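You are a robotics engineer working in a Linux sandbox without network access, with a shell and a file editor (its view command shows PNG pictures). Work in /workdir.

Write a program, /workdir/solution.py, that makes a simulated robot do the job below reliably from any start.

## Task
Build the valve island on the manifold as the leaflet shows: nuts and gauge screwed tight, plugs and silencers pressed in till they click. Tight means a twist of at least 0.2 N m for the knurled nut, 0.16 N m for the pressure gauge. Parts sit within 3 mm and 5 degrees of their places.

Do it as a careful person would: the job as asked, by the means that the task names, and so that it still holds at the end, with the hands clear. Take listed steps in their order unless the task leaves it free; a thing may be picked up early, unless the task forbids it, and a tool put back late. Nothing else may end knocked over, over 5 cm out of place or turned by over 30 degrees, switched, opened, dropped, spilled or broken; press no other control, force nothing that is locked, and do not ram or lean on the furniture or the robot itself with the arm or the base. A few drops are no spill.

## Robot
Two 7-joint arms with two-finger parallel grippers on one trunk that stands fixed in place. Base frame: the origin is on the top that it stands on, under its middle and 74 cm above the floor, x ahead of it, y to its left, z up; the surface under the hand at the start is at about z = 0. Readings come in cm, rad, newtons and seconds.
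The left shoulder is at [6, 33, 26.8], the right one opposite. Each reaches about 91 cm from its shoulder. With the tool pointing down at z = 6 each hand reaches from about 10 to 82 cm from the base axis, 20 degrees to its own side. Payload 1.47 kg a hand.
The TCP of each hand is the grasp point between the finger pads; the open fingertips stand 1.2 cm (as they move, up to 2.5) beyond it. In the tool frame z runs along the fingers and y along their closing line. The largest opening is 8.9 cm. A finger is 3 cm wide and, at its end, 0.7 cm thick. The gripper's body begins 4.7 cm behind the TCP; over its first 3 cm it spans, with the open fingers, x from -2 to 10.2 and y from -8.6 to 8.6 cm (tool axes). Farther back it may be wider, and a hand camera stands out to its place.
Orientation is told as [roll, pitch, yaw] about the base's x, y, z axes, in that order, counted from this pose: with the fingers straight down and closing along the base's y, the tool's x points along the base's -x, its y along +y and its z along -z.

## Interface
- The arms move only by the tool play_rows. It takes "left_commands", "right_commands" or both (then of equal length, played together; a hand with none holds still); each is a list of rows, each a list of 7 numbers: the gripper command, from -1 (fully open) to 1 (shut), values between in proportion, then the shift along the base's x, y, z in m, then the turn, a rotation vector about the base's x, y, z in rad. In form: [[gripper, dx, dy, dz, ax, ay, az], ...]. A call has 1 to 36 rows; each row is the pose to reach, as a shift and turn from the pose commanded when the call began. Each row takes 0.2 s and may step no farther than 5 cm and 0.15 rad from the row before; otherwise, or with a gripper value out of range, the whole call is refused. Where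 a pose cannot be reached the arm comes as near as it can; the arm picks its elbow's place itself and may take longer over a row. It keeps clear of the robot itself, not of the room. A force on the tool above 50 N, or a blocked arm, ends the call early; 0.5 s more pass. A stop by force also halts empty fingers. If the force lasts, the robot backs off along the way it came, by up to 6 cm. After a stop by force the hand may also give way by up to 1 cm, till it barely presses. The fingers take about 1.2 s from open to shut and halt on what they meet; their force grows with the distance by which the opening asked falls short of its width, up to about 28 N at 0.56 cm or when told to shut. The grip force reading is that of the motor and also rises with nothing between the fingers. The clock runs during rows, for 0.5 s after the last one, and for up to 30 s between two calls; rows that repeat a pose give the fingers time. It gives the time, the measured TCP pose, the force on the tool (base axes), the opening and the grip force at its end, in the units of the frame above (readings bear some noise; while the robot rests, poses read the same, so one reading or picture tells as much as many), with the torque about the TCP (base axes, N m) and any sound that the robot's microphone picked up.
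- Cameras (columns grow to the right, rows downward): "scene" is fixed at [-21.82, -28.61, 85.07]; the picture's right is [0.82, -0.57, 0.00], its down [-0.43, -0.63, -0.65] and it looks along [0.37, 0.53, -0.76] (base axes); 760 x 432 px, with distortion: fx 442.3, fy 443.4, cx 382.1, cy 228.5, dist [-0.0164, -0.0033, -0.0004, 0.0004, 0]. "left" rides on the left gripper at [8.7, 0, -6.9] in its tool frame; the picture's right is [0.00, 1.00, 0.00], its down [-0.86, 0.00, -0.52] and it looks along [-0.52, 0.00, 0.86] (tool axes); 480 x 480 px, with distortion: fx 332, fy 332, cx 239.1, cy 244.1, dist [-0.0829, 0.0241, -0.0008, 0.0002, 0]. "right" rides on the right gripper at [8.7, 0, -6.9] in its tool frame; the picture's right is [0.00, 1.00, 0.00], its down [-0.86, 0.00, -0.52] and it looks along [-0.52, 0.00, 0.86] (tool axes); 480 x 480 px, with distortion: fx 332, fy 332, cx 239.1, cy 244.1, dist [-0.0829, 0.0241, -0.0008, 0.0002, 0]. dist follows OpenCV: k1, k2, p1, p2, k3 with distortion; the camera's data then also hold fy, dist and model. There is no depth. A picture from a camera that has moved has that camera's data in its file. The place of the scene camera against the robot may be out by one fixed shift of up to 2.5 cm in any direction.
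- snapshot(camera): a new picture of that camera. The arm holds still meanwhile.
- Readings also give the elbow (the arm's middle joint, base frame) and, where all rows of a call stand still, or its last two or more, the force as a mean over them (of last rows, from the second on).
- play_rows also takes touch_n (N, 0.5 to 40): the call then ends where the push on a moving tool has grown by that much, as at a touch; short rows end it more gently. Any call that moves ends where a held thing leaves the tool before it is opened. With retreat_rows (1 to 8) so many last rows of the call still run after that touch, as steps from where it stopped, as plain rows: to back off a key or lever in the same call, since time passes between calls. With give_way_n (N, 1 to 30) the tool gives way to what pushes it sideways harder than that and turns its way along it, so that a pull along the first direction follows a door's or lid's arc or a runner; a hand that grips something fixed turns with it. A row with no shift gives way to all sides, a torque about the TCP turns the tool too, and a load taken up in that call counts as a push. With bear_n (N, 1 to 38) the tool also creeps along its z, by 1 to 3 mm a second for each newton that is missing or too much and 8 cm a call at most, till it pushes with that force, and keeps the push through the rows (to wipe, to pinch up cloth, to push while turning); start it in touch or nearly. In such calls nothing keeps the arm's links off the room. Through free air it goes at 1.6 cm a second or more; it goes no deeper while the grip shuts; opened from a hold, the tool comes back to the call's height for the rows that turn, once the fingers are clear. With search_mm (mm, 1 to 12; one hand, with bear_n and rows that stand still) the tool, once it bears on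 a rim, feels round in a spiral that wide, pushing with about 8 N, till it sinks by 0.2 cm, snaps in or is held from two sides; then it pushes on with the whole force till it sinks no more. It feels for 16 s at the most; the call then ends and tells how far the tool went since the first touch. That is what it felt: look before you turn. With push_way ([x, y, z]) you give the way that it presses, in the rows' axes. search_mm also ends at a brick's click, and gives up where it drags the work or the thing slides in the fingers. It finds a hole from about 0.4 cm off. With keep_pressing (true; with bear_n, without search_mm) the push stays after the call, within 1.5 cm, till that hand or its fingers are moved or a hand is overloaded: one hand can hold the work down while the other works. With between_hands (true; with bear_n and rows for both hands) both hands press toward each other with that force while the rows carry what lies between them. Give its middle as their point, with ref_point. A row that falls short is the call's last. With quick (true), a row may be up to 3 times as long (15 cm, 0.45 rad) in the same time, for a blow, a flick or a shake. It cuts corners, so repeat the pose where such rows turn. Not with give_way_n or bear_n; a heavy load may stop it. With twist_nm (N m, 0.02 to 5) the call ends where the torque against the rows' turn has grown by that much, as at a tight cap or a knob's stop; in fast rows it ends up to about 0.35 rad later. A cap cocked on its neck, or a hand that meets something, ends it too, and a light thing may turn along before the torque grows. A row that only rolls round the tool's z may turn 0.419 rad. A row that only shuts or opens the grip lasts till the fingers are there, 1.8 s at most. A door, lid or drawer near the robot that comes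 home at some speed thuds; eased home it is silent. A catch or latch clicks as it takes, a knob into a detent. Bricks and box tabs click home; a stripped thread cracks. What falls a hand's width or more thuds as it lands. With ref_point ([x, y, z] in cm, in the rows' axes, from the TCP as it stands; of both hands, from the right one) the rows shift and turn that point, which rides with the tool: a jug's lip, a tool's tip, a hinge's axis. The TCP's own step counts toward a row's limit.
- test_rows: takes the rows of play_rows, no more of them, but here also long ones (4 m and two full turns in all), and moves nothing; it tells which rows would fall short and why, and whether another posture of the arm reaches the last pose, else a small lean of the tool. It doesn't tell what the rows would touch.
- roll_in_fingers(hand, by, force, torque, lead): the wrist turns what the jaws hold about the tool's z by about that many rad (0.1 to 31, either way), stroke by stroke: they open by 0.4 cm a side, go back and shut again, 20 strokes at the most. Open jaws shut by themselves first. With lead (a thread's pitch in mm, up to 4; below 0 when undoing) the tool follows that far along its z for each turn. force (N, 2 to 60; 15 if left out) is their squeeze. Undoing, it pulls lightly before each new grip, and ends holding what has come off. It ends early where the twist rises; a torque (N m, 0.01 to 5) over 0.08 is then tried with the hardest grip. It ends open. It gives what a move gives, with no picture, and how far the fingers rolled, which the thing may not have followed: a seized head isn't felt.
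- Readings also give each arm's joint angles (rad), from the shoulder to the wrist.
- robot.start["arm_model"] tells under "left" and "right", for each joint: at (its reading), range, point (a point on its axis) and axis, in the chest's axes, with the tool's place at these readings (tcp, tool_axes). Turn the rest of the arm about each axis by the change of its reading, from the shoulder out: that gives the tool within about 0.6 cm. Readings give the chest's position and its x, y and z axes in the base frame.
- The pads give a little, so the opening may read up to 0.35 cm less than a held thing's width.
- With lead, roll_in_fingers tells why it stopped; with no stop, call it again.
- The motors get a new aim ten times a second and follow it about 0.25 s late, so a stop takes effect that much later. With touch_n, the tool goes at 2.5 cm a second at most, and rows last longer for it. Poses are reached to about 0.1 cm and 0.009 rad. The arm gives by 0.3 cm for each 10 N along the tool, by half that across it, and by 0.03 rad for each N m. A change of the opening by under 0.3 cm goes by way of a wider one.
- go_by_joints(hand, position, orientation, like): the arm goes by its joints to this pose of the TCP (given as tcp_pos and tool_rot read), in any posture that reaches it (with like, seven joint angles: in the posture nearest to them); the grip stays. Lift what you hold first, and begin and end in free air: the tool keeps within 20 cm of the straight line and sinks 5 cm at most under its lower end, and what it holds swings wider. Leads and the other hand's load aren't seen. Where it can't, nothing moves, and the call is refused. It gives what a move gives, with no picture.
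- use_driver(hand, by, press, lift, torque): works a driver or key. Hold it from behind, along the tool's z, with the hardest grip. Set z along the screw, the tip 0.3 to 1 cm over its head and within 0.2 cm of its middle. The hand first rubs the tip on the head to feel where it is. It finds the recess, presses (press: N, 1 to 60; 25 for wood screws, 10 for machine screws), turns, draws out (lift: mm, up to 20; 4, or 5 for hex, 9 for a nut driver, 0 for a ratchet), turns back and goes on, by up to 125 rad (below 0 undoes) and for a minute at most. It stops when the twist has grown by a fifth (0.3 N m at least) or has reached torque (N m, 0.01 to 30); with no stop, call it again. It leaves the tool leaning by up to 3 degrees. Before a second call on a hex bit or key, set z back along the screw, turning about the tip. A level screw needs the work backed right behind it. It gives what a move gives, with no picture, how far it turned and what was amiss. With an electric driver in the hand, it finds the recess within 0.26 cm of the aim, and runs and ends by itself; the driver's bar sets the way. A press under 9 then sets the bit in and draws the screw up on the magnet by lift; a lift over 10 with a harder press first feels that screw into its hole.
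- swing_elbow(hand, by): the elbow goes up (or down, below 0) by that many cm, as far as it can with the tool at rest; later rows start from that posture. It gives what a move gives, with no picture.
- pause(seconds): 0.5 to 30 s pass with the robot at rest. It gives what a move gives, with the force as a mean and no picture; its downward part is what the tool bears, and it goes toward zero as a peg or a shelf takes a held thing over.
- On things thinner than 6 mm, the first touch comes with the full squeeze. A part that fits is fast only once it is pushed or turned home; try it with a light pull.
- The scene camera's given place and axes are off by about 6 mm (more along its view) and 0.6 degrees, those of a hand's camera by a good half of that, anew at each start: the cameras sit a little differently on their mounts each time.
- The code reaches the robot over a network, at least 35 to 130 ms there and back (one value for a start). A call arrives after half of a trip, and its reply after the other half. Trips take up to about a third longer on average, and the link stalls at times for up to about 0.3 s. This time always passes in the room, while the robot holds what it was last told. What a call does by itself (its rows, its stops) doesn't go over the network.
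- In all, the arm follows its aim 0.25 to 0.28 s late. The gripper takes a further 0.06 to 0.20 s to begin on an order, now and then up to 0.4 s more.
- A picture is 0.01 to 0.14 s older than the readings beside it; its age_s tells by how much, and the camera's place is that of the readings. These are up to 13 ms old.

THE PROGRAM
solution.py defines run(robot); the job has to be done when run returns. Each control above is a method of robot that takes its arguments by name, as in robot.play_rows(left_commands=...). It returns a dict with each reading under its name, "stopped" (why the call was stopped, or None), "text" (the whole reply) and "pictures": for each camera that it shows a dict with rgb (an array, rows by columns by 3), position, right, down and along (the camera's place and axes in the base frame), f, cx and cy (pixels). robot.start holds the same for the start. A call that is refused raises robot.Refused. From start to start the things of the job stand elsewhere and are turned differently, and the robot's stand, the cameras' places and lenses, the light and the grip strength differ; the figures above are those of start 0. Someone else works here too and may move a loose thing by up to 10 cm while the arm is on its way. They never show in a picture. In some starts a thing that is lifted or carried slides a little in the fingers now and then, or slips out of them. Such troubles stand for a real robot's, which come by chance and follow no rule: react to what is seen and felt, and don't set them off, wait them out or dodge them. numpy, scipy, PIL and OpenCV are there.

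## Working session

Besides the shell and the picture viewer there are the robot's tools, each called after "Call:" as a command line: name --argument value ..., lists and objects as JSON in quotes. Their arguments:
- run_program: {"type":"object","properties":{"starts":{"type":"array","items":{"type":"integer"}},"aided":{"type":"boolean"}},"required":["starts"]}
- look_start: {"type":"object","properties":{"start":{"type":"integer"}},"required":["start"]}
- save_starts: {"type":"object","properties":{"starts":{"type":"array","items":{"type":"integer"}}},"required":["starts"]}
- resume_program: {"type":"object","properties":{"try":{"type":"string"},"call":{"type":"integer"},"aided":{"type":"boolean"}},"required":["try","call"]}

Start 0 reads:
time: 0.0
left_tcp_pos: [37.2, 46.07, 35.58]
left_tool_rot: [0.0, 0.0, 0.0]
left_ft_force: [0.1, 0.2, 0.2]
left_torque: [0.01, -0.03, -0.03]
left_opening: 8.9
left_grip_force: 0.1
left_joint angles: [-0.656, -0.48, 0.194, 2.121, 0.089, 1.494, 2.649]
left_elbow: [-0.74, 26.61, 55.08]
right_tcp_pos: [38.46, 7.37, 36.03]
right_tool_rot: [0.0, 0.0, 0.0]
right_ft_force: [0.7, -0.2, 0.8]
right_torque: [-0.02, 0.01, 0.02]
right_opening: 8.88
right_grip_force: 0.1
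right_joint angles: [0.829, 0.15, 0.072, 1.48, -0.01, 1.511, -2.241]
right_elbow: [12.26, -25.72, 54.95]
chest position: [-0.0, -0.0, 26.79]
chest axes: [[1.0, 0.0, 0.0], [0.0, 1.0, 0.0], [0.0, 0.0, 1.0]]
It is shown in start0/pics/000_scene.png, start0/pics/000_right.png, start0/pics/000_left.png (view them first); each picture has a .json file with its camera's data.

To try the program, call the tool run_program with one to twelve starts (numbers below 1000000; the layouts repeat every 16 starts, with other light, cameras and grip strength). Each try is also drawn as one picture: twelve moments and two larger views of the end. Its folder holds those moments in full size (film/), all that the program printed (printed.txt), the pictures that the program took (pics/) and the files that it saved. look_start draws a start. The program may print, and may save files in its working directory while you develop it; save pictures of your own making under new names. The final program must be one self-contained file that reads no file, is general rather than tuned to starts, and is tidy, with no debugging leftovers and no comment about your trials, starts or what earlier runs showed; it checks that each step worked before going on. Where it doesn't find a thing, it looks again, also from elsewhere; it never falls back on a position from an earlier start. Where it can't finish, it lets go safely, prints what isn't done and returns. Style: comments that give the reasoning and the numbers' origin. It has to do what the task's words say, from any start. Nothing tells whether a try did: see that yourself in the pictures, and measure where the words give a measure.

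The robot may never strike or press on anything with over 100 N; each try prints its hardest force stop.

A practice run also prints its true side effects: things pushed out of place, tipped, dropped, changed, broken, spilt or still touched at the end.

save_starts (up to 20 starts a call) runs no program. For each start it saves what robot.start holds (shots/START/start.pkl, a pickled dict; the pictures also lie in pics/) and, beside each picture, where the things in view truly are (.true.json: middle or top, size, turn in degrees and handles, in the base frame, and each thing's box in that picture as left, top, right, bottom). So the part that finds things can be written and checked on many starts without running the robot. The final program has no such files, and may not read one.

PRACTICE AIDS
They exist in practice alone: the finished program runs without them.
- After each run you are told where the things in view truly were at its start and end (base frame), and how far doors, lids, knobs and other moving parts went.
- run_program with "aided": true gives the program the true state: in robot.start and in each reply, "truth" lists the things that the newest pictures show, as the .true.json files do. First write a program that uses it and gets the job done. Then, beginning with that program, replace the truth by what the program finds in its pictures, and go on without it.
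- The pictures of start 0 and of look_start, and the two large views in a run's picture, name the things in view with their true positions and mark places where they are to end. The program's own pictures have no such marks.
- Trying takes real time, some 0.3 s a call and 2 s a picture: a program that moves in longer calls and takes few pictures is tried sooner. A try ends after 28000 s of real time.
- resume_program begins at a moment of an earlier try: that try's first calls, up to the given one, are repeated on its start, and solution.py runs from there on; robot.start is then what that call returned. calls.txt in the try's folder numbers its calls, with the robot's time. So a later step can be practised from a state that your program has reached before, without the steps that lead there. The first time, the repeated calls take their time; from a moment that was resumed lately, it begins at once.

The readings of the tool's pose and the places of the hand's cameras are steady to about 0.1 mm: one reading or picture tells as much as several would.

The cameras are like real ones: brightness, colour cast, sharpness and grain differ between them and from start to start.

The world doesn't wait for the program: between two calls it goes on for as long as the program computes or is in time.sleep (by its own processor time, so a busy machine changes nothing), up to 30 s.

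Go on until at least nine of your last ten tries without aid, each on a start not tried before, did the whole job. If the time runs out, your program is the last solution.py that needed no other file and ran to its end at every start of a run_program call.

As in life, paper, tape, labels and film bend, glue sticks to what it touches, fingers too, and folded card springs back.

```bash
cd /workdir; ls -laR . | head -50; cat start0/pics/*.json; nproc; free -g; python3 -V; pip list 2>/dev/null
```

```text
.:
total 16
drwxr-xr-x  4 agent agent 4096 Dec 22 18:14 .
drwxr-xr-x 22 root  root  4096 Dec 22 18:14 ..
drwxr-xr-x  2 agent agent 4096 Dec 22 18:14 pics
drwxr-xr-x  3 agent agent 4096 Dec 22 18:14 start0

./pics:
total 8
drwxr-xr-x 2 agent agent 4096 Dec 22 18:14 .
drwxr-xr-x 4 agent agent 4096 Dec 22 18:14 ..

./start0:
total 12
drwxr-xr-x 3 agent agent 4096 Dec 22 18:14 .
drwxr-xr-x 4 agent agent 4096 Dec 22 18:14 ..
drwxr-xr-x 2 agent agent 4096 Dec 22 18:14 pics

./start0/pics:
total 988
drwxr-xr-x 2 agent agent   4096 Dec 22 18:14 .
drwxr-xr-x 3 agent agent   4096 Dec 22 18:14 ..
-rw-r--r-- 1 agent agent    268 Jan  1  1970 000_left.json
-rw-r--r-- 1 agent agent 274054 Jan  1  1970 000_left.png
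-rw-r--r-- 1 agent agent    272 Jan  1  1970 000_right.json
-rw-r--r-- 1 agent agent 275299 Jan  1  1970 000_right.png
-rw-r--r-- 1 agent agent    276 Jan  1  1970 000_scene.json
-rw-r--r-- 1 agent agent 436614 Jan  1  1970 000_scene.png
{"position": [28.45, 46.1, 42.56], "right": [-0.0001, 1.0, -0.0005], "down": [0.856, 0.0004, 0.517], "along": [0.517, -0.0004, -0.856], "f": 332.0, "cx": 239.1, "cy": 244.1, "fy": 332.0, "dist": [-0.0829, 0.0241, -0.0008, 0.0002, 0], "model": "radial", "age_s": 0.055}{"position": [29.71, 7.46, 42.92], "right": [0.0004, 1.0, -0.0003], "down": [0.8559, -0.0002, 0.5171], "along": [0.5171, -0.0004, -0.8559], "f": 332.0, "cx": 239.1, "cy": 244.1, "fy": 332.0, "dist": [-0.0829, 0.0241, -0.0008, 0.0002, 0], "model": "radial", "age_s": 0.034}{"position": [-21.82, -28.61, 85.07], "right": [0.8227, -0.5685, 0.0], "down": [-0.4332, -0.6269, -0.6476], "along": [0.3682, 0.5328, -0.762], "f": 442.3, "cx": 382.1, "cy": 228.5, "fy": 443.4, "dist": [-0.0164, -0.0033, -0.0004, 0.0004, 0], "model": "radial", "age_s": 0.107}2
               total        used        free      shared  buff/cache   available
Mem:               3           0           3           0           0           3
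Swap:              0           0           0
Python 3.13.15
```

View /workdir/start0/pics/000_scene.png

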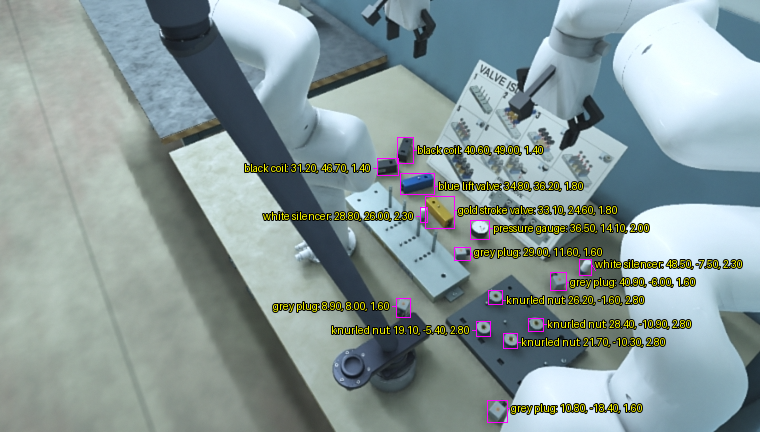

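View /workdir/start0/pics/000_right.png

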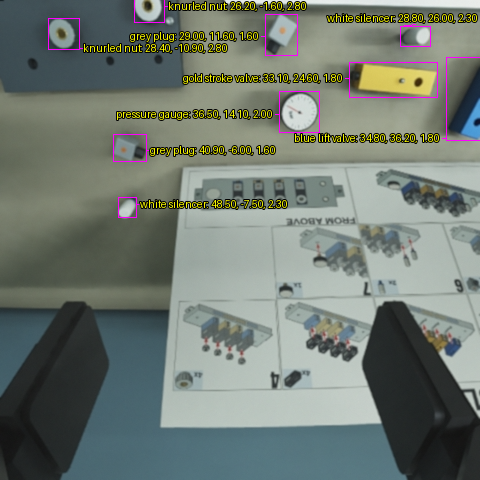

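View /workdir/start0/pics/000_left.png

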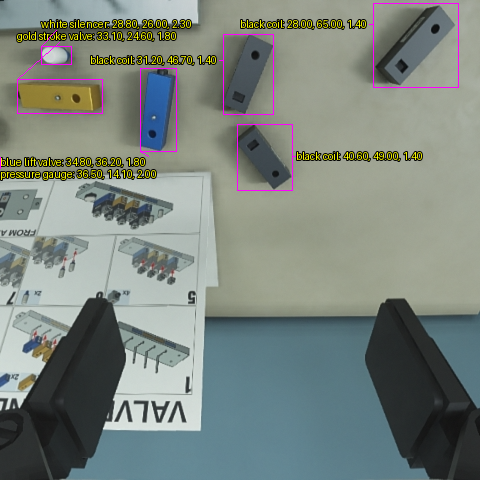

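Call:
save_starts --starts '[0,1,2,3,4,5,6,7,8,9,10,11,12,13,14,15]'

```text
shots/0: start.pkl, pics/000_scene.true.json, pics/000_right.true.json, pics/000_left.true.json
shots/1: start.pkl, pics/000_scene.true.json, pics/000_right.true.json, pics/000_left.true.json
shots/2: start.pkl, pics/000_scene.true.json, pics/000_right.true.json, pics/000_left.true.json
shots/3: start.pkl, pics/000_scene.true.json, pics/000_right.true.json, pics/000_left.true.json
shots/4: start.pkl, pics/000_scene.true.json, pics/000_right.true.json, pics/000_left.true.json
shots/5: start.pkl, pics/000_scene.true.json, pics/000_right.true.json, pics/000_left.true.json
shots/6: start.pkl, pics/000_scene.true.json, pics/000_right.true.json, pics/000_left.true.json
shots/7: start.pkl, pics/000_scene.true.json, pics/000_right.true.json, pics/000_left.true.json
shots/8: start.pkl, pics/000_scene.true.json, pics/000_right.true.json, pics/000_left.true.json
shots/9: start.pkl, pics/000_scene.true.json, pics/000_right.true.json, pics/000_left.true.json
shots/10: start.pkl, pics/000_scene.true.json, pics/000_right.true.json, pics/000_left.true.json
shots/11: start.pkl, pics/000_scene.true.json, pics/000_right.true.json, pics/000_left.true.json
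shots/12: start.pkl, pics/000_scene.true.json, pics/000_right.true.json, pics/000_left.true.json
shots/13: start.pkl, pics/000_scene.true.json, pics/000_right.true.json, pics/000_left.true.json
shots/14: start.pkl, pics/000_scene.true.json, pics/000_right.true.json, pics/000_left.true.json
shots/15: start.pkl, pics/000_scene.true.json, pics/000_right.true.json, pics/000_left.true.json
```

```bash
cd /workdir; ls -R shots | head -40; python3 -c "
import numpy, scipy, cv2, PIL
print(numpy.__version__, scipy.__version__, cv2.__version__, PIL.__version__)"; cat shots/0/pics/*scene.true.json
```

```text
shots:
0
1
10
11
12
13
14
15
2
3
4
5
6
7
8
9

shots/0:
pics
start.pkl

shots/0/pics:
000_left.json
000_left.png
000_left.true.json
000_right.json
000_right.png
000_right.true.json
000_scene.json
000_scene.png
000_scene.true.json

shots/1:
pics
start.pkl

shots/1/pics:
000_left.json
000_left.png
2.3.5 1.16.1 4.12.0 12.3.0
{"time_s": 0.0, "things": [{"name": "blue lift valve", "centre": [34.8, 36.2, 1.8], "size": [2.6, 8.9, 3.5], "yaw": -104.0, "tilt": 0, "foot_top_z": [0.0, 3.5], "box": [400, 173, 434, 194]}, {"name": "black coil", "centre": [31.2, 46.7, 1.4], "size": [2.8, 7.6, 2.8], "yaw": 67.0, "tilt": 0, "foot_top_z": [0.0, 2.8], "box": [377, 158, 398, 175]}, {"name": "gold stroke valve", "centre": [33.1, 24.6, 1.8], "size": [2.6, 8.9, 3.5], "yaw": -4.0, "tilt": 0, "foot_top_z": [0.0, 3.5], "box": [425, 196, 454, 228]}, {"name": "black coil", "centre": [40.6, 49.0, 1.4], "size": [2.8, 7.6, 2.8], "yaw": -51.0, "tilt": 0, "foot_top_z": [0.0, 2.8], "box": [397, 137, 413, 163]}, {"name": "black coil", "centre": [28.0, 65.0, 1.4], "size": [2.8, 7.6, 2.8], "yaw": 53.0, "tilt": 0, "foot_top_z": [0.0, 2.8]}, {"name": "knurled nut", "centre": [26.2, -1.6, 2.8], "size": [2.6, 2.6,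 1.6], "yaw": -76.0, "tilt": 0, "foot_top_z": [2.0, 3.6], "box": [488, 290, 502, 304]}, {"name": "grey plug", "centre": [8.9, 8.0, 1.6], "size": [2.2, 3.5, 3.2], "yaw": -60.0, "tilt": 0, "foot_top_z": [0.0, 3.2], "box": [396, 298, 410, 317]}, {"name": "knurled nut", "centre": [19.1, -5.4, 2.8], "size": [2.6, 2.6, 1.6], "yaw": -67.0, "tilt": 0, "foot_top_z": [2.0, 3.6], "box": [476, 321, 490, 336]}, {"name": "grey plug", "centre": [10.8, -18.4, 1.6], "size": [2.2, 3.5, 3.2], "yaw": 100.0, "tilt": 0, "foot_top_z": [0.0, 3.2], "box": [487, 400, 507, 422]}, {"name": "knurled nut", "centre": [21.7, -10.3, 2.8], "size": [2.6, 2.6, 1.6], "yaw": -104.0, "tilt": 0, "foot_top_z": [2.0, 3.6], "box": [503, 333, 517, 348]}, {"name": "grey plug", "centre": [29.0, 11.6, 1.6], "size": [2.2, 3.5, 3.2], "yaw": 61.0, "tilt": 0, "foot_top_z": [0.0, 3.2], "box": [454, 247, 470, 260]}, {"name": "knurled nut", "centre": [28.4, -10.9, 2.8], "size": [2.6, 2.6, 1.6], "yaw": -122.0, "tilt": 0, "foot_top_z": [2.0, 3.6], "box": [528, 318, 543, 331]}, {"name": "grey plug", "centre": [40.9, -6.0, 1.6], "size": [2.2, 3.5, 3.2], "yaw": 156.0, "tilt": 0, "foot_top_z": [0.0, 3.2], "box": [550, 272, 566, 290]}, {"name": "white silencer", "centre": [48.5, -7.5, 2.3], "size": [1.6, 1.6, 4.5], "yaw": 4.0, "tilt": 0, "foot_top_z": [0.0, 4.5], "box": [579, 259, 591, 275]}, {"name": "white silencer", "centre": [28.8, 26.0, 2.3], "size": [1.6, 1.6, 4.5], "yaw": 18.0, "tilt": 0, "foot_top_z": [0.0, 4.5], "box": [420, 207, 427, 222]}, {"name": "pressure gauge", "centre": [36.5, 14.1, 2.0], "size": [4.2, 4.2, 3.9], "yaw": 19.0, "tilt": 0, "foot_top_z": [0.0, 3.9], "box": [470, 220, 489, 239]}]}
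```

```bash
cd /workdir; python3 -c "
import pickle, numpy as np
s=pickle.load(open('shots/0/start.pkl','rb'))
for k,v in s.items():
    if k=='pictures':
        for c,p in v.items(): print(c,{a:(b if a!='rgb' else b.shape) for a,b in p.items()})
    else: print(k,repr(v))
"
python3 -c "
import cv2,numpy as np
for g in range(2):
    ims=[cv2.imread(f'shots/{i}/pics/000_scene.png') for i in range(8*g,8*g+8)]
    cv2.imwrite(f'/tmp/m{g}.png',np.vstack([np.hstack(ims[2*i:2*i+2]) for i in range(4)]))
"
```

```text
stopped None
text 'time: 0.0\nleft_tcp_pos: [37.2, 46.07, 35.58]\nleft_tool_rot: [0.0, 0.0, 0.0]\nleft_ft_force: [0.1, 0.2, 0.2]\nleft_torque: [0.01, -0.03, -0.03]\nleft_opening: 8.9\nleft_grip_force: 0.1\nleft_joint angles: [-0.656, -0.48, 0.194, 2.121, 0.089, 1.494, 2.649]\nleft_elbow: [-0.74, 26.61, 55.08]\nright_tcp_pos: [38.46, 7.37, 36.03]\nright_tool_rot: [0.0, 0.0, 0.0]\nright_ft_force: [0.7, -0.2, 0.8]\nright_torque: [-0.02, 0.01, 0.02]\nright_opening: 8.88\nright_grip_force: 0.1\nright_joint angles: [0.829, 0.15, 0.072, 1.48, -0.01, 1.511, -2.241]\nright_elbow: [12.26, -25.72, 54.95]\nchest position: [-0.0, -0.0, 26.79]\nchest axes: [[1.0, 0.0, 0.0], [0.0, 1.0, 0.0], [0.0, 0.0, 1.0]]'
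time 0.0
left_tcp_pos [37.2, 46.07, 35.58]
left_tool_rot [0.0, 0.0, 0.0]
left_ft_force [0.1, 0.2, 0.2]
left_torque [0.01, -0.03, -0.03]
left_opening 8.9
left_grip_force 0.1
left_joint angles [-0.656, -0.48, 0.194, 2.121, 0.089, 1.494, 2.649]
left_elbow [-0.74, 26.61, 55.08]
right_tcp_pos [38.46, 7.37, 36.03]
right_tool_rot [0.0, 0.0, 0.0]
right_ft_force [0.7, -0.2, 0.8]
right_torque [-0.02, 0.01, 0.02]
right_opening 8.88
right_grip_force 0.1
right_joint angles [0.829, 0.15, 0.072, 1.48, -0.01, 1.511, -2.241]
right_elbow [12.26, -25.72, 54.95]
chest position [-0.0, -0.0, 26.79]
chest axes [[1.0, 0.0, 0.0], [0.0, 1.0, 0.0], [0.0, 0.0, 1.0]]
scene {'position': array([-21.82, -28.61,  85.07]), 'right': array([ 0.8227, -0.5685,  0.    ]), 'down': array([-0.4332, -0.6269, -0.6476]), 'along': array([ 0.3682,  0.5328, -0.762 ]), 'f': 442.3, 'cx': 382.1, 'cy': 228.5, 'fy': 443.4, 'dist': array([-0.0164, -0.0033, -0.0004,  0.0004,  0.    ]), 'model': 'radial', 'age_s': 0.107, 'rgb': (432, 760, 3)}
right {'position': array([29.71,  7.46, 42.92]), 'right': array([ 4.e-04,  1.e+00, -3.e-04]), 'down': array([ 8.559e-01, -2.000e-04,  5.171e-01]), 'along': array([ 5.171e-01, -4.000e-04, -8.559e-01]), 'f': 332.0, 'cx': 239.1, 'cy': 244.1, 'fy': 332.0, 'dist': array([-0.0829,  0.0241, -0.0008,  0.0002,  0.    ]), 'model': 'radial', 'age_s': 0.034, 'rgb': (480, 480, 3)}
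left {'position': array([28.45, 46.1 , 42.56]), 'right': array([-1.e-04,  1.e+00, -5.e-04]), 'down': array([8.56e-01, 4.00e-04, 5.17e-01]), 'along': array([ 5.17e-01, -4.00e-04, -8.56e-01]), 'f': 332.0, 'cx': 239.1, 'cy': 244.1, 'fy': 332.0, 'dist': array([-0.0829,  0.0241, -0.0008,  0.0002,  0.    ]), 'model': 'radial', 'age_s': 0.055, 'rgb': (480, 480, 3)}
arm_model {'left': {'at': [-0.65659, -0.48014, 0.19356, 2.12005, 0.08936, 1.49435, 2.65028], 'range': [[-3.05433, 3.05433], [-2.02458, 2.05949], [-3.05433, 3.05433], [-0.05236, 3.15905], [-3.05433, 3.05433], [-1.65806, 3.10669], [-3.05433, 3.05433]], 'point': [[6.0, 33.0, 0.0], [6.0, 33.0, 0.0], [-4.72, 24.74, 25.99], [-0.48, 26.73, 28.37], [30.47, 42.51, 33.45], [30.47, 42.51, 33.45], [37.17, 46.1, 23.75]], 'axis': [[0.0, 0.0, -1.0], [-0.6105, 0.792, 0.0], [0.3658, 0.282, -0.887], [-0.464, 0.8814, 0.0888], [-0.8791, -0.4705, 0.0764], [-0.4719, 0.8817, -0.0001], [0.0, 0.0001, 1.0]], 'slides': [False, False, False, False, False, False, False], 'tcp': [37.17, 46.1, 8.77], 'tool_axes': [[-1.0, 0.0, 0.0], [0.0, 1.0, -0.0001], [0.0, -0.0001, -1.0]]}, 'right': {'at': [0.82921, 0.1501, 0.07243, 1.48039, -0.01082, 1.51163, -2.24013], 'range': [[-3.05433, 3.05433], [-2.02458, 2.05949], [-3.05433, 3.05433], [-0.05236, 3.15905], [-3.05433, 3.05433], [-1.65806, 3.10669], [-3.05433, 3.05433]], 'point': [[6.0, -33.0, 0.0], [6.0, -33.0, 0.0], [8.96, -29.77, 28.97], [12.18, -25.7, 28.19], [33.74, 1.42, 33.9], [33.74, 1.42, 33.9], [38.46, 7.38, 24.2]], 'axis': [[0.0, 0.0, 1.0], [-0.7374, 0.6755, 0.0], [0.101, 0.1102, 0.9888], [-0.7837, 0.621, 0.0108], [0.6194, 0.7828, -0.0592], [-0.7842, 0.6205, 0.0], [0.0, 0.0, -1.0]], 'slides': [False, False, False, False, False, False, False], 'tcp': [38.46, 7.38, 9.22], 'tool_axes': [[-1.0, 0.0,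 0.0], [0.0, 1.0, 0.0], [0.0, 0.0, -1.0]]}}
```

View /tmp/m0.png

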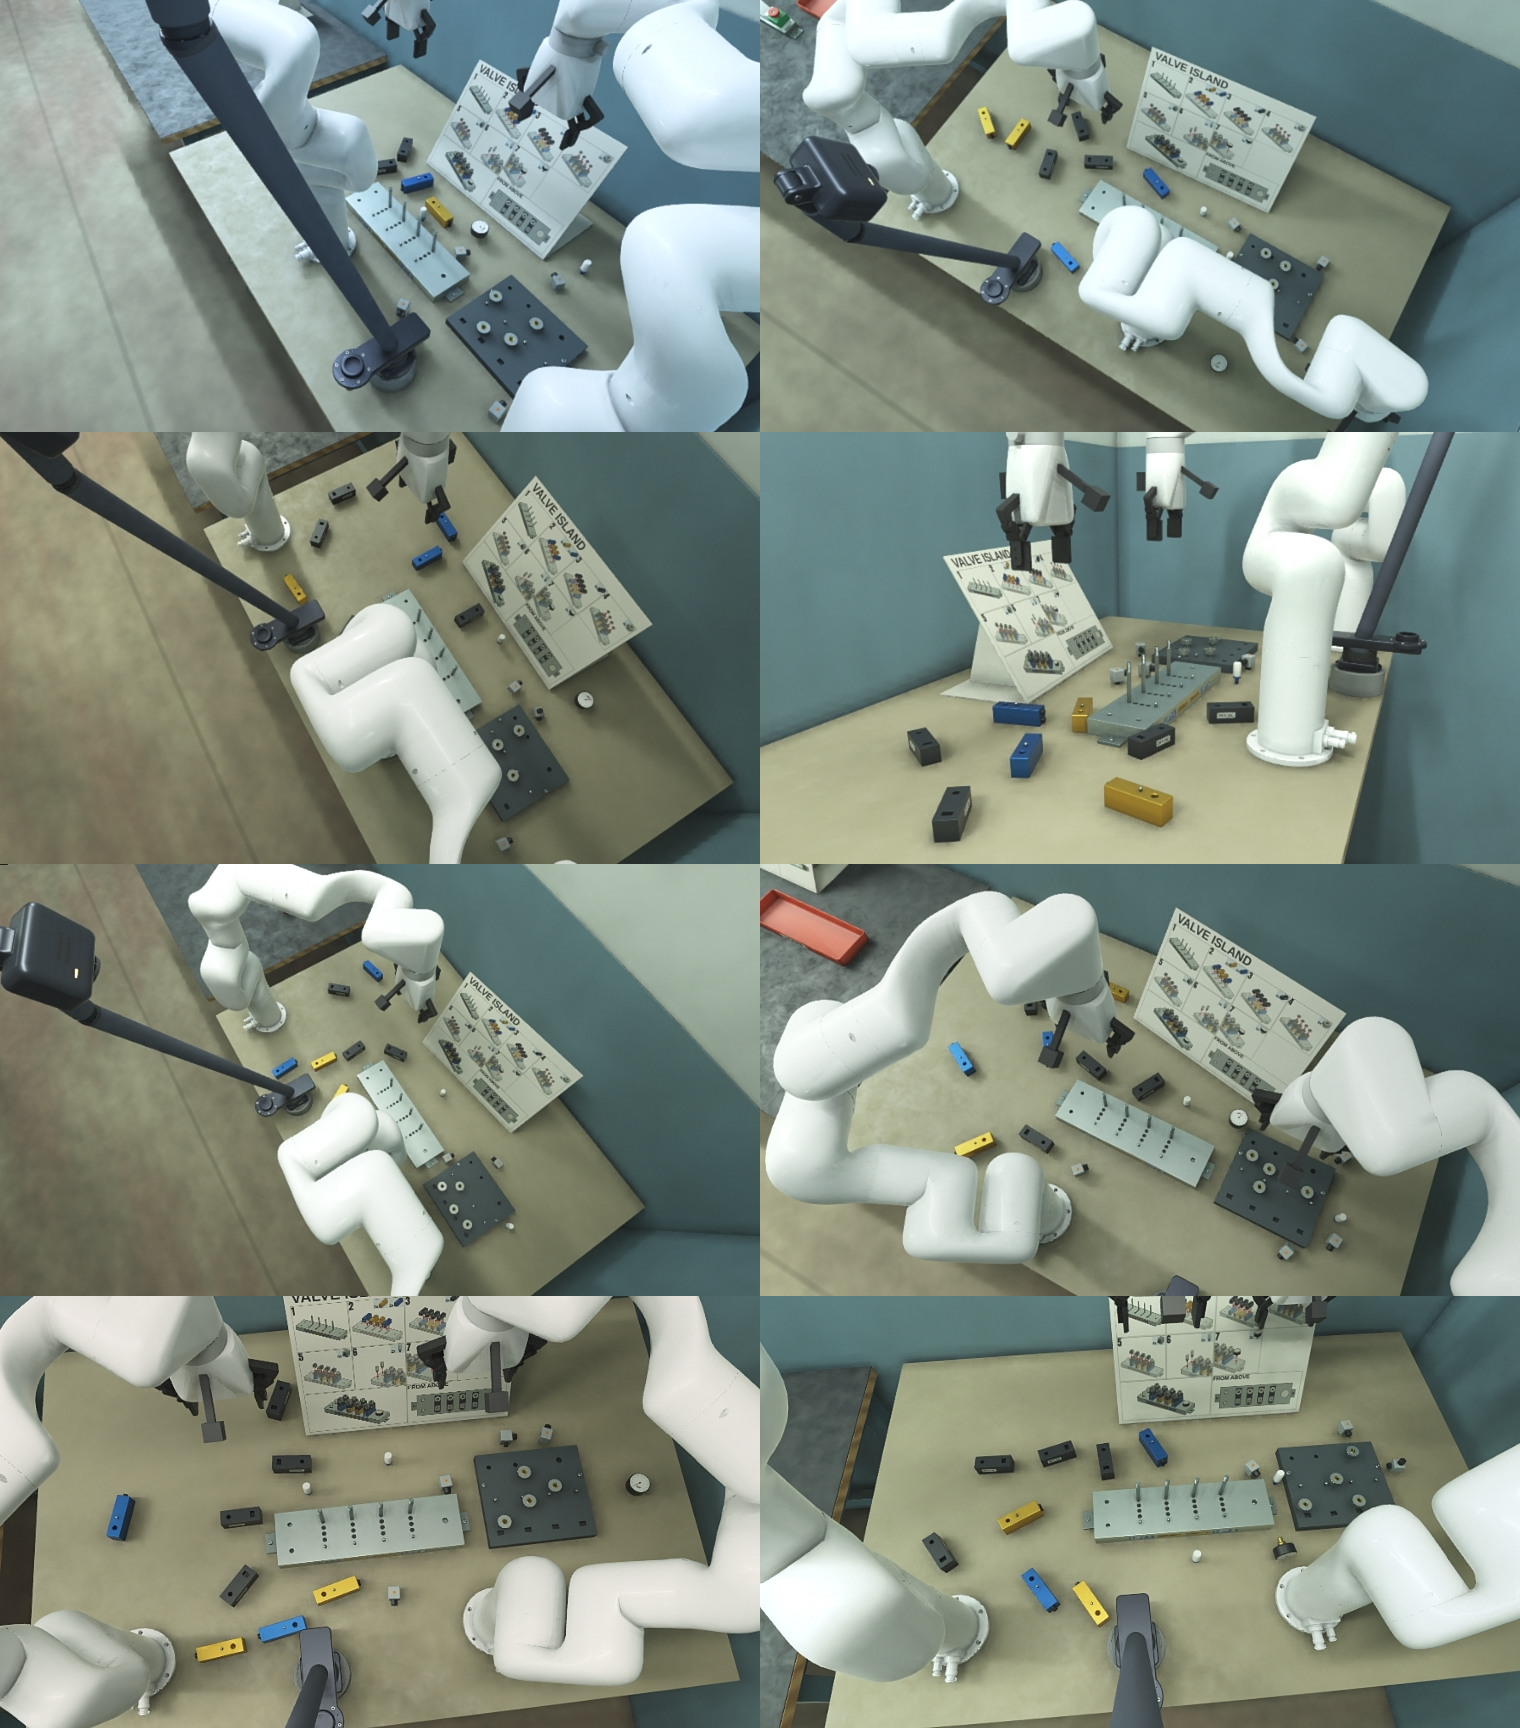

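View /tmp/m1.png

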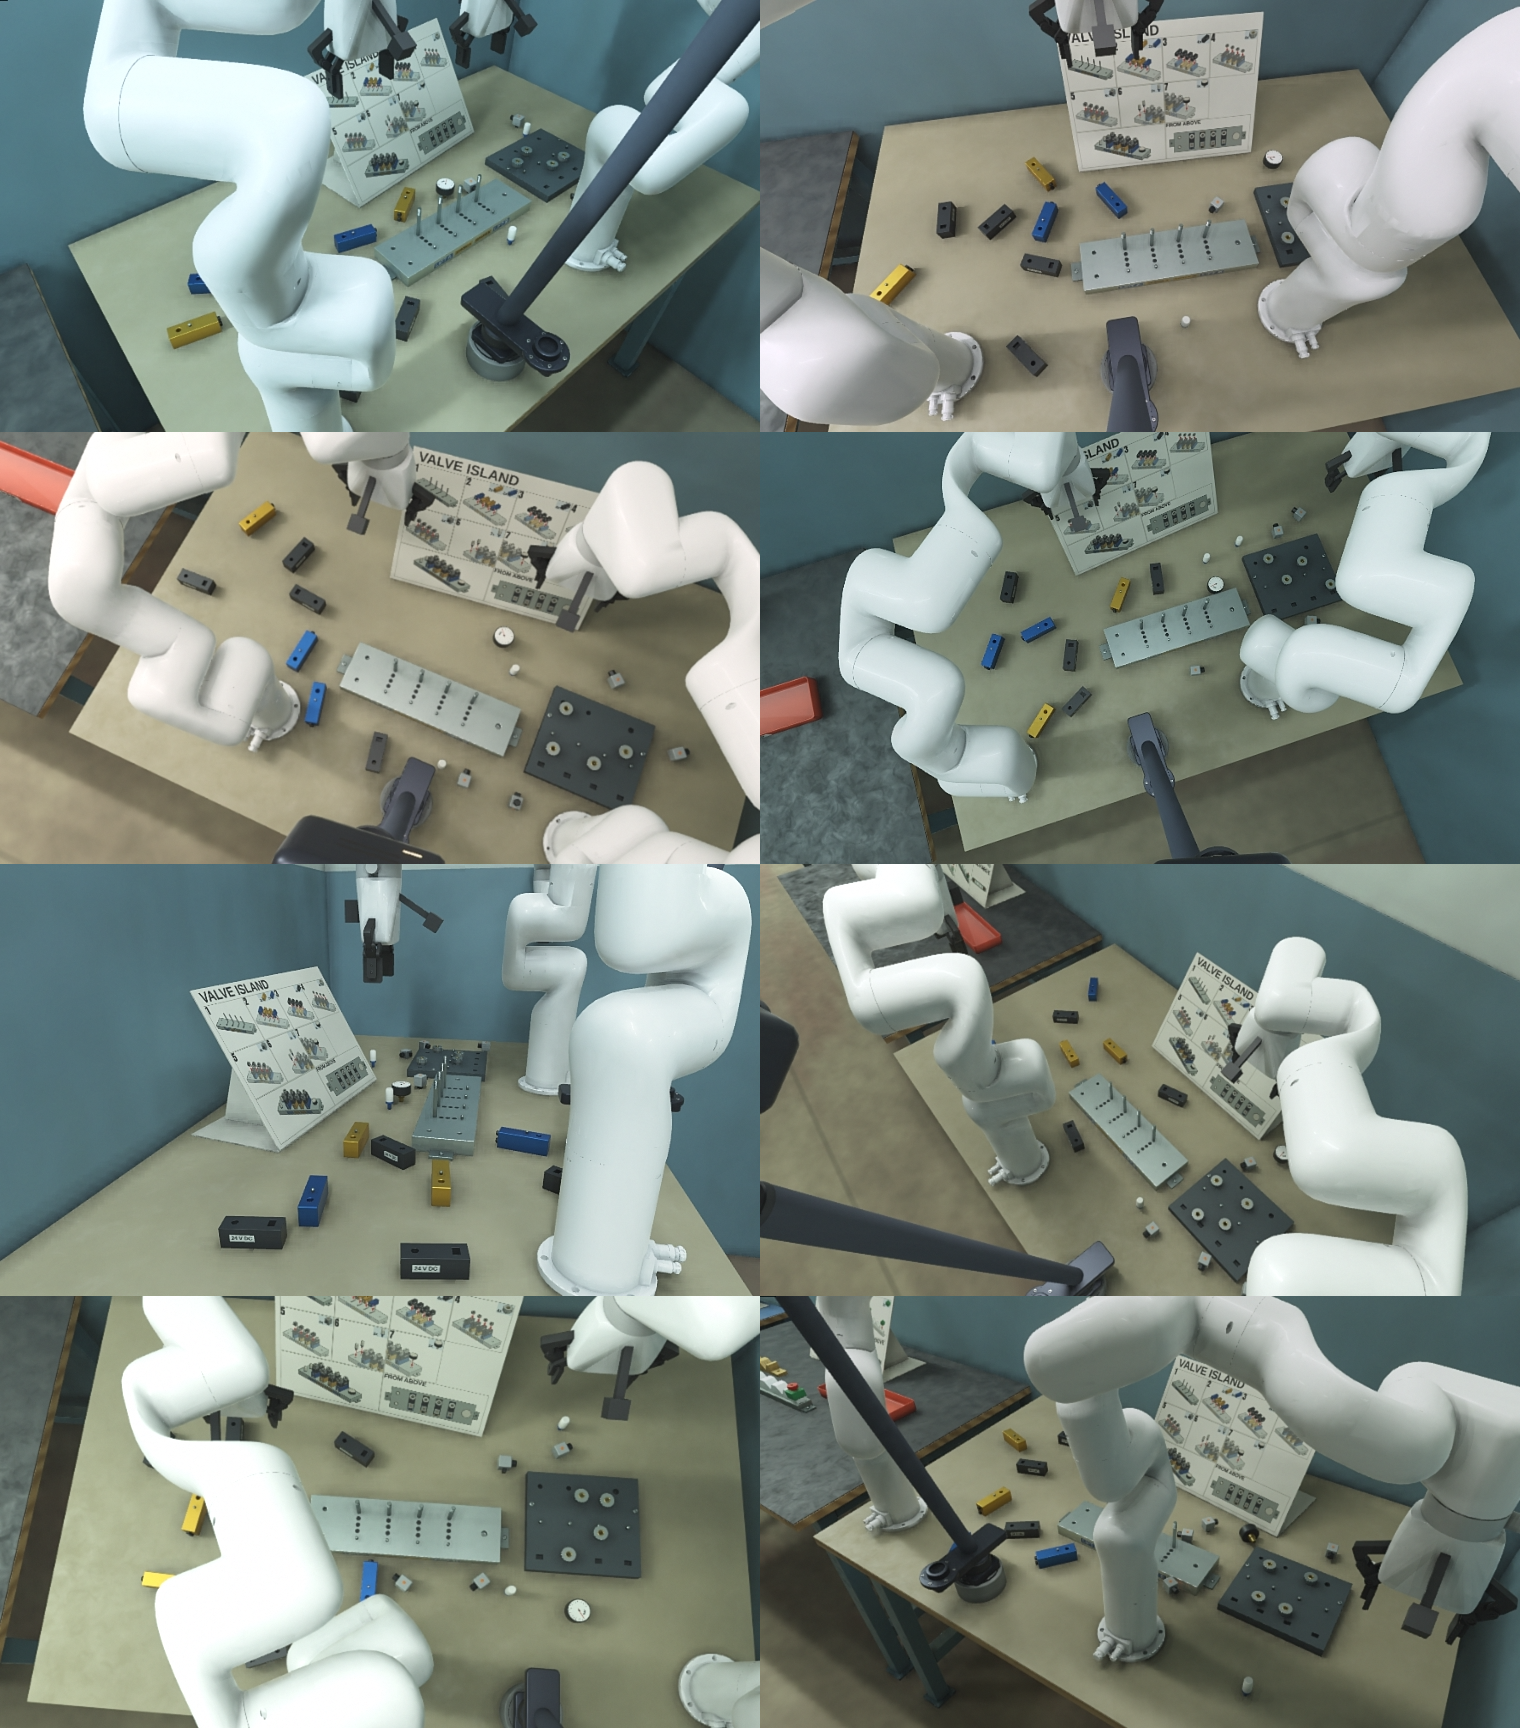

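```bash
cd /workdir; python3 -c "
import json,pickle
for i in range(16):
    th={}
    for c in ['scene','left','right']:
        for t in json.load(open(f'shots/{i}/pics/000_{c}.true.json'))['things']:
            th[(t['name'],tuple(t['centre']))]=t
    s=pickle.load(open(f'shots/{i}/start.pkl','rb'))
    print('==',i,len(th),s['left_tcp_pos'],s['left_tool_rot'],s['right_tcp_pos'],s['right_tool_rot'],s['chest position'])
    print('   ',s['left_joint angles'],s['right_joint angles'])
    print('  ','; '.join(f\"{t['name'].split()[-1][:4]} {t['centre'][0]:.0f},{t['centre'][1]:.0f}\"+(f\" TILT{t['tilt']} z{t['centre'][2]} {t['size']}\" if t['tilt'] else '') for k,t in sorted(th.items())))
"

```

```text
== 0 16 [37.2, 46.07, 35.58] [0.0, 0.0, 0.0] [38.46, 7.37, 36.03] [0.0, 0.0, 0.0] [-0.0, -0.0, 26.79]
    [-0.656, -0.48, 0.194, 2.121, 0.089, 1.494, 2.649] [0.829, 0.15, 0.072, 1.48, -0.01, 1.511, -2.241]
   coil 28,65; coil 31,47; coil 41,49; valv 35,36; valv 33,25; plug 9,8; plug 11,-18; plug 29,12; plug 41,-6; nut 19,-5; nut 22,-10; nut 26,-2; nut 28,-11; gaug 36,14; sile 29,26; sile 48,-8
== 1 16 [31.94, -2.6, 37.71] [0.0, 0.0, 0.0] [6.83, -73.04, 35.47] [0.0, 0.0, 0.0] [0.01, 0.0, 26.8]
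    [0.592, -0.122, 0.321, 1.742, 0.038, 1.517, -2.234] [-1.386, -0.264, -0.14, 1.948, -0.037, 1.454, 1.625]
   coil 28,11; coil 36,0; coil 42,10; coil 49,20; valv 9,-7; valv 38,-16; valv 29,33; valv 31,24; plug 19,-15 TILT90 z1.1 [2.2, 3.5, 3.2]; plug 20,-67; plug 39,-40; plug 41,-63; nut 24,-54; nut 30,-55; nut 35,-56; nut 36,-50
== 2 16 [31.96, -2.44, 38.95] [0.0, 0.0, 0.0] [6.87, -73.06, 38.94] [0.0, 0.0, 0.0] [0.01, -0.0, 26.78]
    [0.628, -0.117, 0.286, 1.7, 0.033, 1.553, -2.231] [-1.503, -0.243, -0.04, 1.831, -0.009, 1.552, 1.6]
   coil 12,-5; coil 18,25; coil 30,33; coil 41,-18; valv 41,3; valv 51,8; valv 5,12; plug 13,-49; plug 18,-69; plug 41,-40; plug 42,-48 TILT90 z1.8 [2.2, 3.5, 3.2]; nut 23,-50; nut 27,-57; nut 28,-50; nut 35,-49; sile 19,-58
== 3 16 [40.4, 45.43, 28.1] [0.0, 0.0, 0.0] [38.7, 6.04, 29.38] [0.0, 0.0, 0.0] [0.0, 0.01, 26.79]
    [-0.702, -0.4, 0.302, 2.262, 0.122, 1.265, 2.683] [0.791, 0.103, 0.087, 1.73, -0.009, 1.311, -2.262]
   coil 17,26; coil 24,42; coil 37,70; coil 54,59; valv 38,54; valv 49,42; valv 19,59; valv 40,38; plug 23,-3; plug 40,11; plug 44,17; plug 48,-2; nut 32,-4; nut 35,-14; nut 37,-1; nut 40,-10
== 4 16 [38.8, -5.22, 33.49] [0.0, 0.0, 0.0] [6.85, -73.04, 34.86] [0.0, 0.0, 0.0] [-0.0, 0.01, 26.8]
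    [0.749, 0.087, 0.12, 1.632, -0.01, 1.424, -2.272] [-1.525, -0.262, -0.021, 1.969, -0.005, 1.436, 1.597]
   coil 25,5; coil 32,29; coil 36,-3; coil 55,11; valv 2,12; valv 47,29; valv 12,-6; valv 14,7; plug 13,-45; plug 14,-51; plug 31,-42; plug 43,-50; nut 24,-55; nut 24,-60; nut 24,-48; nut 29,-50
== 5 16 [32.66, 32.77, 36.07] [0.0, -0.002, 0.0] [31.8, -3.96, 37.53] [0.0, 0.0, 0.0] [-0.01, 0.02, 26.81]
    [1.075, -0.96, -0.569, 2.227, -0.468, 1.768, -2.517] [0.747, -0.291, 0.08, 1.918, 0.023, 1.515, -2.32]
   coil 19,43; coil 41,41; coil 43,26; coil 50,64; valv 28,70; valv 40,52; valv 11,54; valv 63,47; plug 18,30; plug 22,-17 TILT36 z1.1 [2.2, 3.5, 3.2]; plug 28,-25; plug 47,-20; nut 32,-6; nut 36,-16; nut 37,-7; nut 38,-2
== 6 16 [38.4, 7.79, 34.48] [0.0, 0.0, 0.0] [36.84, -27.95, 37.6] [0.002, -0.002, 0.002] [-0.01, -0.01, 26.79]
    [0.695, -0.23, -0.028, 1.948, -0.007, 1.424, -2.473] [1.316, -0.829, -0.675, 2.08, -0.485, 1.742, -2.414]
   coil 18,14; coil 32,13; coil 42,3; coil 56,4; valv 9,7; valv 34,36; valv 6,18; valv 15,-4; plug 13,-14; plug 33,-27; plug 42,-49; plug 42,-42 TILT90 z1.1 [2.2, 3.5, 3.2]; nut 24,-37; nut 28,-43; nut 30,-48; nut 34,-43
== 7 16 [38.53, -6.87, 36.5] [0.0, 0.0, 0.0] [54.95, -33.02, 21.61] [0.0, -0.002, -0.002] [-0.01, -0.01, 26.8]
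    [0.764, 0.141, 0.134, 1.478, -0.019, 1.522, -2.241] [1.843, -0.81, -1.485, 1.925, -0.826, 1.388, -2.552]
   coil 21,37; coil 39,4; coil 40,28; coil 42,14; valv 12,17; valv 42,-7; valv 9,8; valv 27,21; plug 33,-59 TILT90 z1.8 [2.2, 3.5, 3.2]; plug 34,-28; plug 42,-50; nut 24,-47; nut 24,-36; nut 30,-44; nut 36,-49; sile 31,-32
== 8 16 [31.91, 2.83, 38.96] [0.0, 0.0, 0.0] [36.17, -28.91, 32.43] [-0.002, -0.002, 0.0] [0.01, -0.01, 26.81]
    [0.777, -0.251, 0.07, 1.84, 0.017, 1.553, -2.297] [1.218, -0.883, -0.686, 2.265, -0.513, 1.623, -2.433]
   coil 8,-9; coil 12,24; coil 15,7; coil 32,12; valv 37,2; valv 44,30; valv 36,37; valv 38,-13; plug 16,-44; plug 33,-28; plug 46,-58; nut 26,-48; nut 26,-53; nut 32,-42; nut 34,-47; sile 16,-22
== 9 16 [39.04, -2.89, 37.67] [0.0, 0.0, 0.002] [8.98, -72.94, 31.94] [0.0, 0.0, 0.0] [0.01, -0.0, 26.81]
    [0.771, 0.051, 0.058, 1.557, -0.003, 1.536, -2.313] [-1.339, -0.271, -0.138, 2.056, -0.037, 1.354, 1.677]
   coil 6,18; coil 23,15; coil 35,24; coil 37,35; valv 33,14; valv 36,-1; valv 24,45; valv 46,14; plug 10,-47; plug 11,-53; plug 31,-24; plug 40,-53; nut 20,-46; nut 20,-36; nut 28,-46; nut 28,-39
== 10 16 [40.47, 22.43, 32.95] [0.0, -0.002, 0.002] [37.61, -10.9, 34.42] [0.0, 0.0, 0.0] [-0.02, -0.0, 26.82]
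    [1.454, -0.693, -0.822, 2.115, -0.489, 1.545, -2.363] [0.984, -0.332, -0.309, 2.025, -0.099, 1.435, -2.438]
   coil 7,9; coil 25,60; coil 31,36; coil 40,43; valv 10,24; valv 20,32; valv 44,55; plug 9,-19 TILT90 z1.8 [2.2, 3.5, 3.2]; plug 9,-9; plug 31,-46; plug 40,-30; nut 21,-22; nut 22,-30; nut 26,-36; nut 30,-22; sile 33,-10
== 11 16 [50.72, -0.15, 29.45] [0.0, 0.0, 0.0] [35.96, -53.02, 35.7] [0.0, 0.0, 0.0] [-0.01, -0.01, 26.81]
    [0.321, 0.291, 0.38, 1.503, -0.11, 1.368, -2.431] [-0.942, -0.414, 0.274, 2.056, 0.11, 1.484, 2.442]
   coil 16,13; coil 28,12; coil 40,-16; coil 50,22; valv 34,30; valv 36,18; valv 14,23; valv 39,-5; plug 14,-18; plug 17,-50; plug 43,-50; plug 46,-57; nut 24,-57; nut 29,-47; nut 32,-52; nut 36,-44
== 12 16 [38.99, -3.7, 28.6] [0.0, 0.0, 0.0] [6.83, -73.05, 31.56] [0.0, 0.0, 0.0] [0.01, 0.01, 26.8]
    [0.761, 0.051, 0.08, 1.815, -0.003, 1.276, -2.299] [-1.531, -0.267, -0.017, 2.066, -0.005, 1.342, 1.595]
   coil 6,16; coil 24,37; coil 34,10; coil 46,36; valv 13,2; valv 41,27; valv 25,19; valv 41,7; plug 21,-61; plug 34,-26; plug 38,-58; plug 42,-51 TILT90 z1.1 [2.2, 3.5, 3.2]; nut 27,-46; nut 27,-41; nut 34,-52; nut 36,-39
== 13 16 [18.6, 71.0, 36.85] [0.0, 0.0, 0.0] [46.26, 1.59, 31.84] [0.0, 0.0, 0.0] [-0.01, 0.01, 26.79]
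    [-1.176, -0.255, -0.063, 1.904, -0.016, 1.492, 1.906] [0.553, 0.182, 0.175, 1.562, -0.031, 1.4, -2.41]
   coil 19,30; coil 20,47; coil 42,67; coil 47,23; valv 16,68; valv 57,72; valv 34,54; valv 45,46; plug 18,-1; plug 22,-13; plug 25,-23; plug 47,-4; nut 28,-5; nut 31,-10; nut 37,-2; nut 38,-10
== 14 16 [39.74, 48.9, 29.62] [0.0, 0.0, 0.0] [46.29, 0.3, 35.76] [0.0, 0.0, 0.0] [0.01, -0.01, 26.8]
    [-0.597, -0.363, 0.133, 2.203, 0.049, 1.299, 2.656] [0.557, 0.168, 0.152, 1.468, -0.026, 1.508, -2.433]
   coil 6,47; coil 44,72; coil 46,34; coil 47,58; valv 20,30; valv 32,53; valv 18,67; valv 31,63; plug 21,24; plug 22,10; plug 45,5 TILT90 z1.1 [2.2, 3.5, 3.2]; plug 49,-6; nut 28,-6; nut 32,-12; nut 39,-13; nut 39,-9
== 15 16 [46.26, -1.77, 30.04] [0.0, 0.0, 0.0] [6.86, -73.05, 31.28] [0.0, 0.0, 0.0] [0.01, -0.01, 26.81]
    [0.595, 0.183, 0.133, 1.609, -0.024, 1.351, -2.412] [-1.389, -0.271, -0.14, 2.073, -0.038, 1.335, 1.625]
   coil 16,3; coil 36,18; coil 48,6; coil 52,17; valv 4,10; valv 14,-9; valv 20,16; valv 44,31; plug 19,-34; plug 34,-29; plug 40,-32; plug 46,-59; nut 24,-56; nut 24,-50; nut 34,-49; nut 35,-57
```

```bash
mkdir -p /workdir/dev && cd /workdir && cat > dev/explib.py <<'EOF'
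import numpy as np, pickle, math
from scipy.spatial.transform import Rotation as Rot
R0=np.diag([-1.,1,-1])
def rpy(r,p,y): return Rot.from_euler('xyz',[r,p,y]).as_matrix()@R0
class X:
    def __init__(s,robot):
        s.r=robot; s.last=robot.start; s.g={'left':-1,'right':-1}; s.n=0
    def pose(s,h):
        return np.array(s.last[h+'_tcp_pos'],float), rpy(*s.last[h+'_tool_rot'])
    def show(s,h,tag=''):
        L=s.last
        print(tag,'t',L['time'],h,L[h+'_tcp_pos'],L[h+'_tool_rot'],'F',L[h+'_ft_force'],'T',L[h+'_torque'],'op',L[h+'_opening'],'gf',L[h+'_grip_force'],'stop',L['stopped'],list(L.get('pictures',{})))
    def move(s,h,pos=None,R=None,g=None,step=4.0,astep=0.14,hold=0,tag='',**kw):
        p0,Ra=s.pose(h)
        pos=p0 if pos is None else np.array(pos,float)
        R=Ra if R is None else R
        if g is not None: s.g[h]=g
        d=pos-p0; rv=Rot.from_matrix(R@Ra.T).as_rotvec()
        n=max(1,math.ceil(np.linalg.norm(d)/step),math.ceil(np.linalg.norm(rv)/astep))
        rows=[[s.g[h],*(d*(i+1)/n/100),*(rv*(i+1)/n)] for i in range(n)]
        rows+= [rows[-1]]*hold
        rows=[[float(v) for v in r] for r in rows]
        s.last=s.r.play_rows(**{h+'_commands':rows},**kw)
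        s.show(h,tag)
        return s.last
    def snap(s,c,name=None):
        L=s.r.snapshot(camera=c)
        p=L['pictures'][c]
        if name: pickle.dump(p,open(name+'.pkl','wb'))
        return p
    def look(s,h,cam,target,up=None,name=None,yaw=0):
        pass
EOF
cat > dev/mk.sh <<'EOF'
#!/bin/bash
cat /workdir/dev/explib.py $1 > /workdir/solution.py
EOF
chmod +x dev/mk.sh
cat > dev/e1.py <<'EOF'
def run(robot):
    x=X(robot)
    print(robot.start.keys())
    if 'truth' in robot.start: print(robot.start['truth'])
    x.move('left',[30,60,35])
    print(x.last['text']); print(x.last.keys())
    h='right'
    x.move(h,[38,18,32],rpy(0,-0.35,0)); x.snap(h)
    x.move(h,[45,18,27],rpy(0,-0.35,0)); x.snap(h)
    x.move(h,[45,27,27],rpy(0,-0.35,0)); x.snap(h)
    x.move(h,[45,9,27],rpy(0,-0.35,0)); x.snap(h)
    x.move(h,[40,9,16],rpy(0,-0.35,0)); x.snap(h)
    x.move(h,[40,18,16],rpy(0,-0.35,0)); x.snap(h)
    x.move(h,[40,27,16],rpy(0,-0.35,0)); x.snap(h)
    x.move(h,[24,20,25],rpy(0,0,0)); x.snap(h)
    x.move(h,[22,12,14],rpy(0,0,0)); x.snap(h)
    x.move(h,[26,-6,14],rpy(0,0,0)); x.snap(h)
    print(x.last['text'])
EOF
dev/mk.sh dev/e1.py
```

```text
(no output)
```

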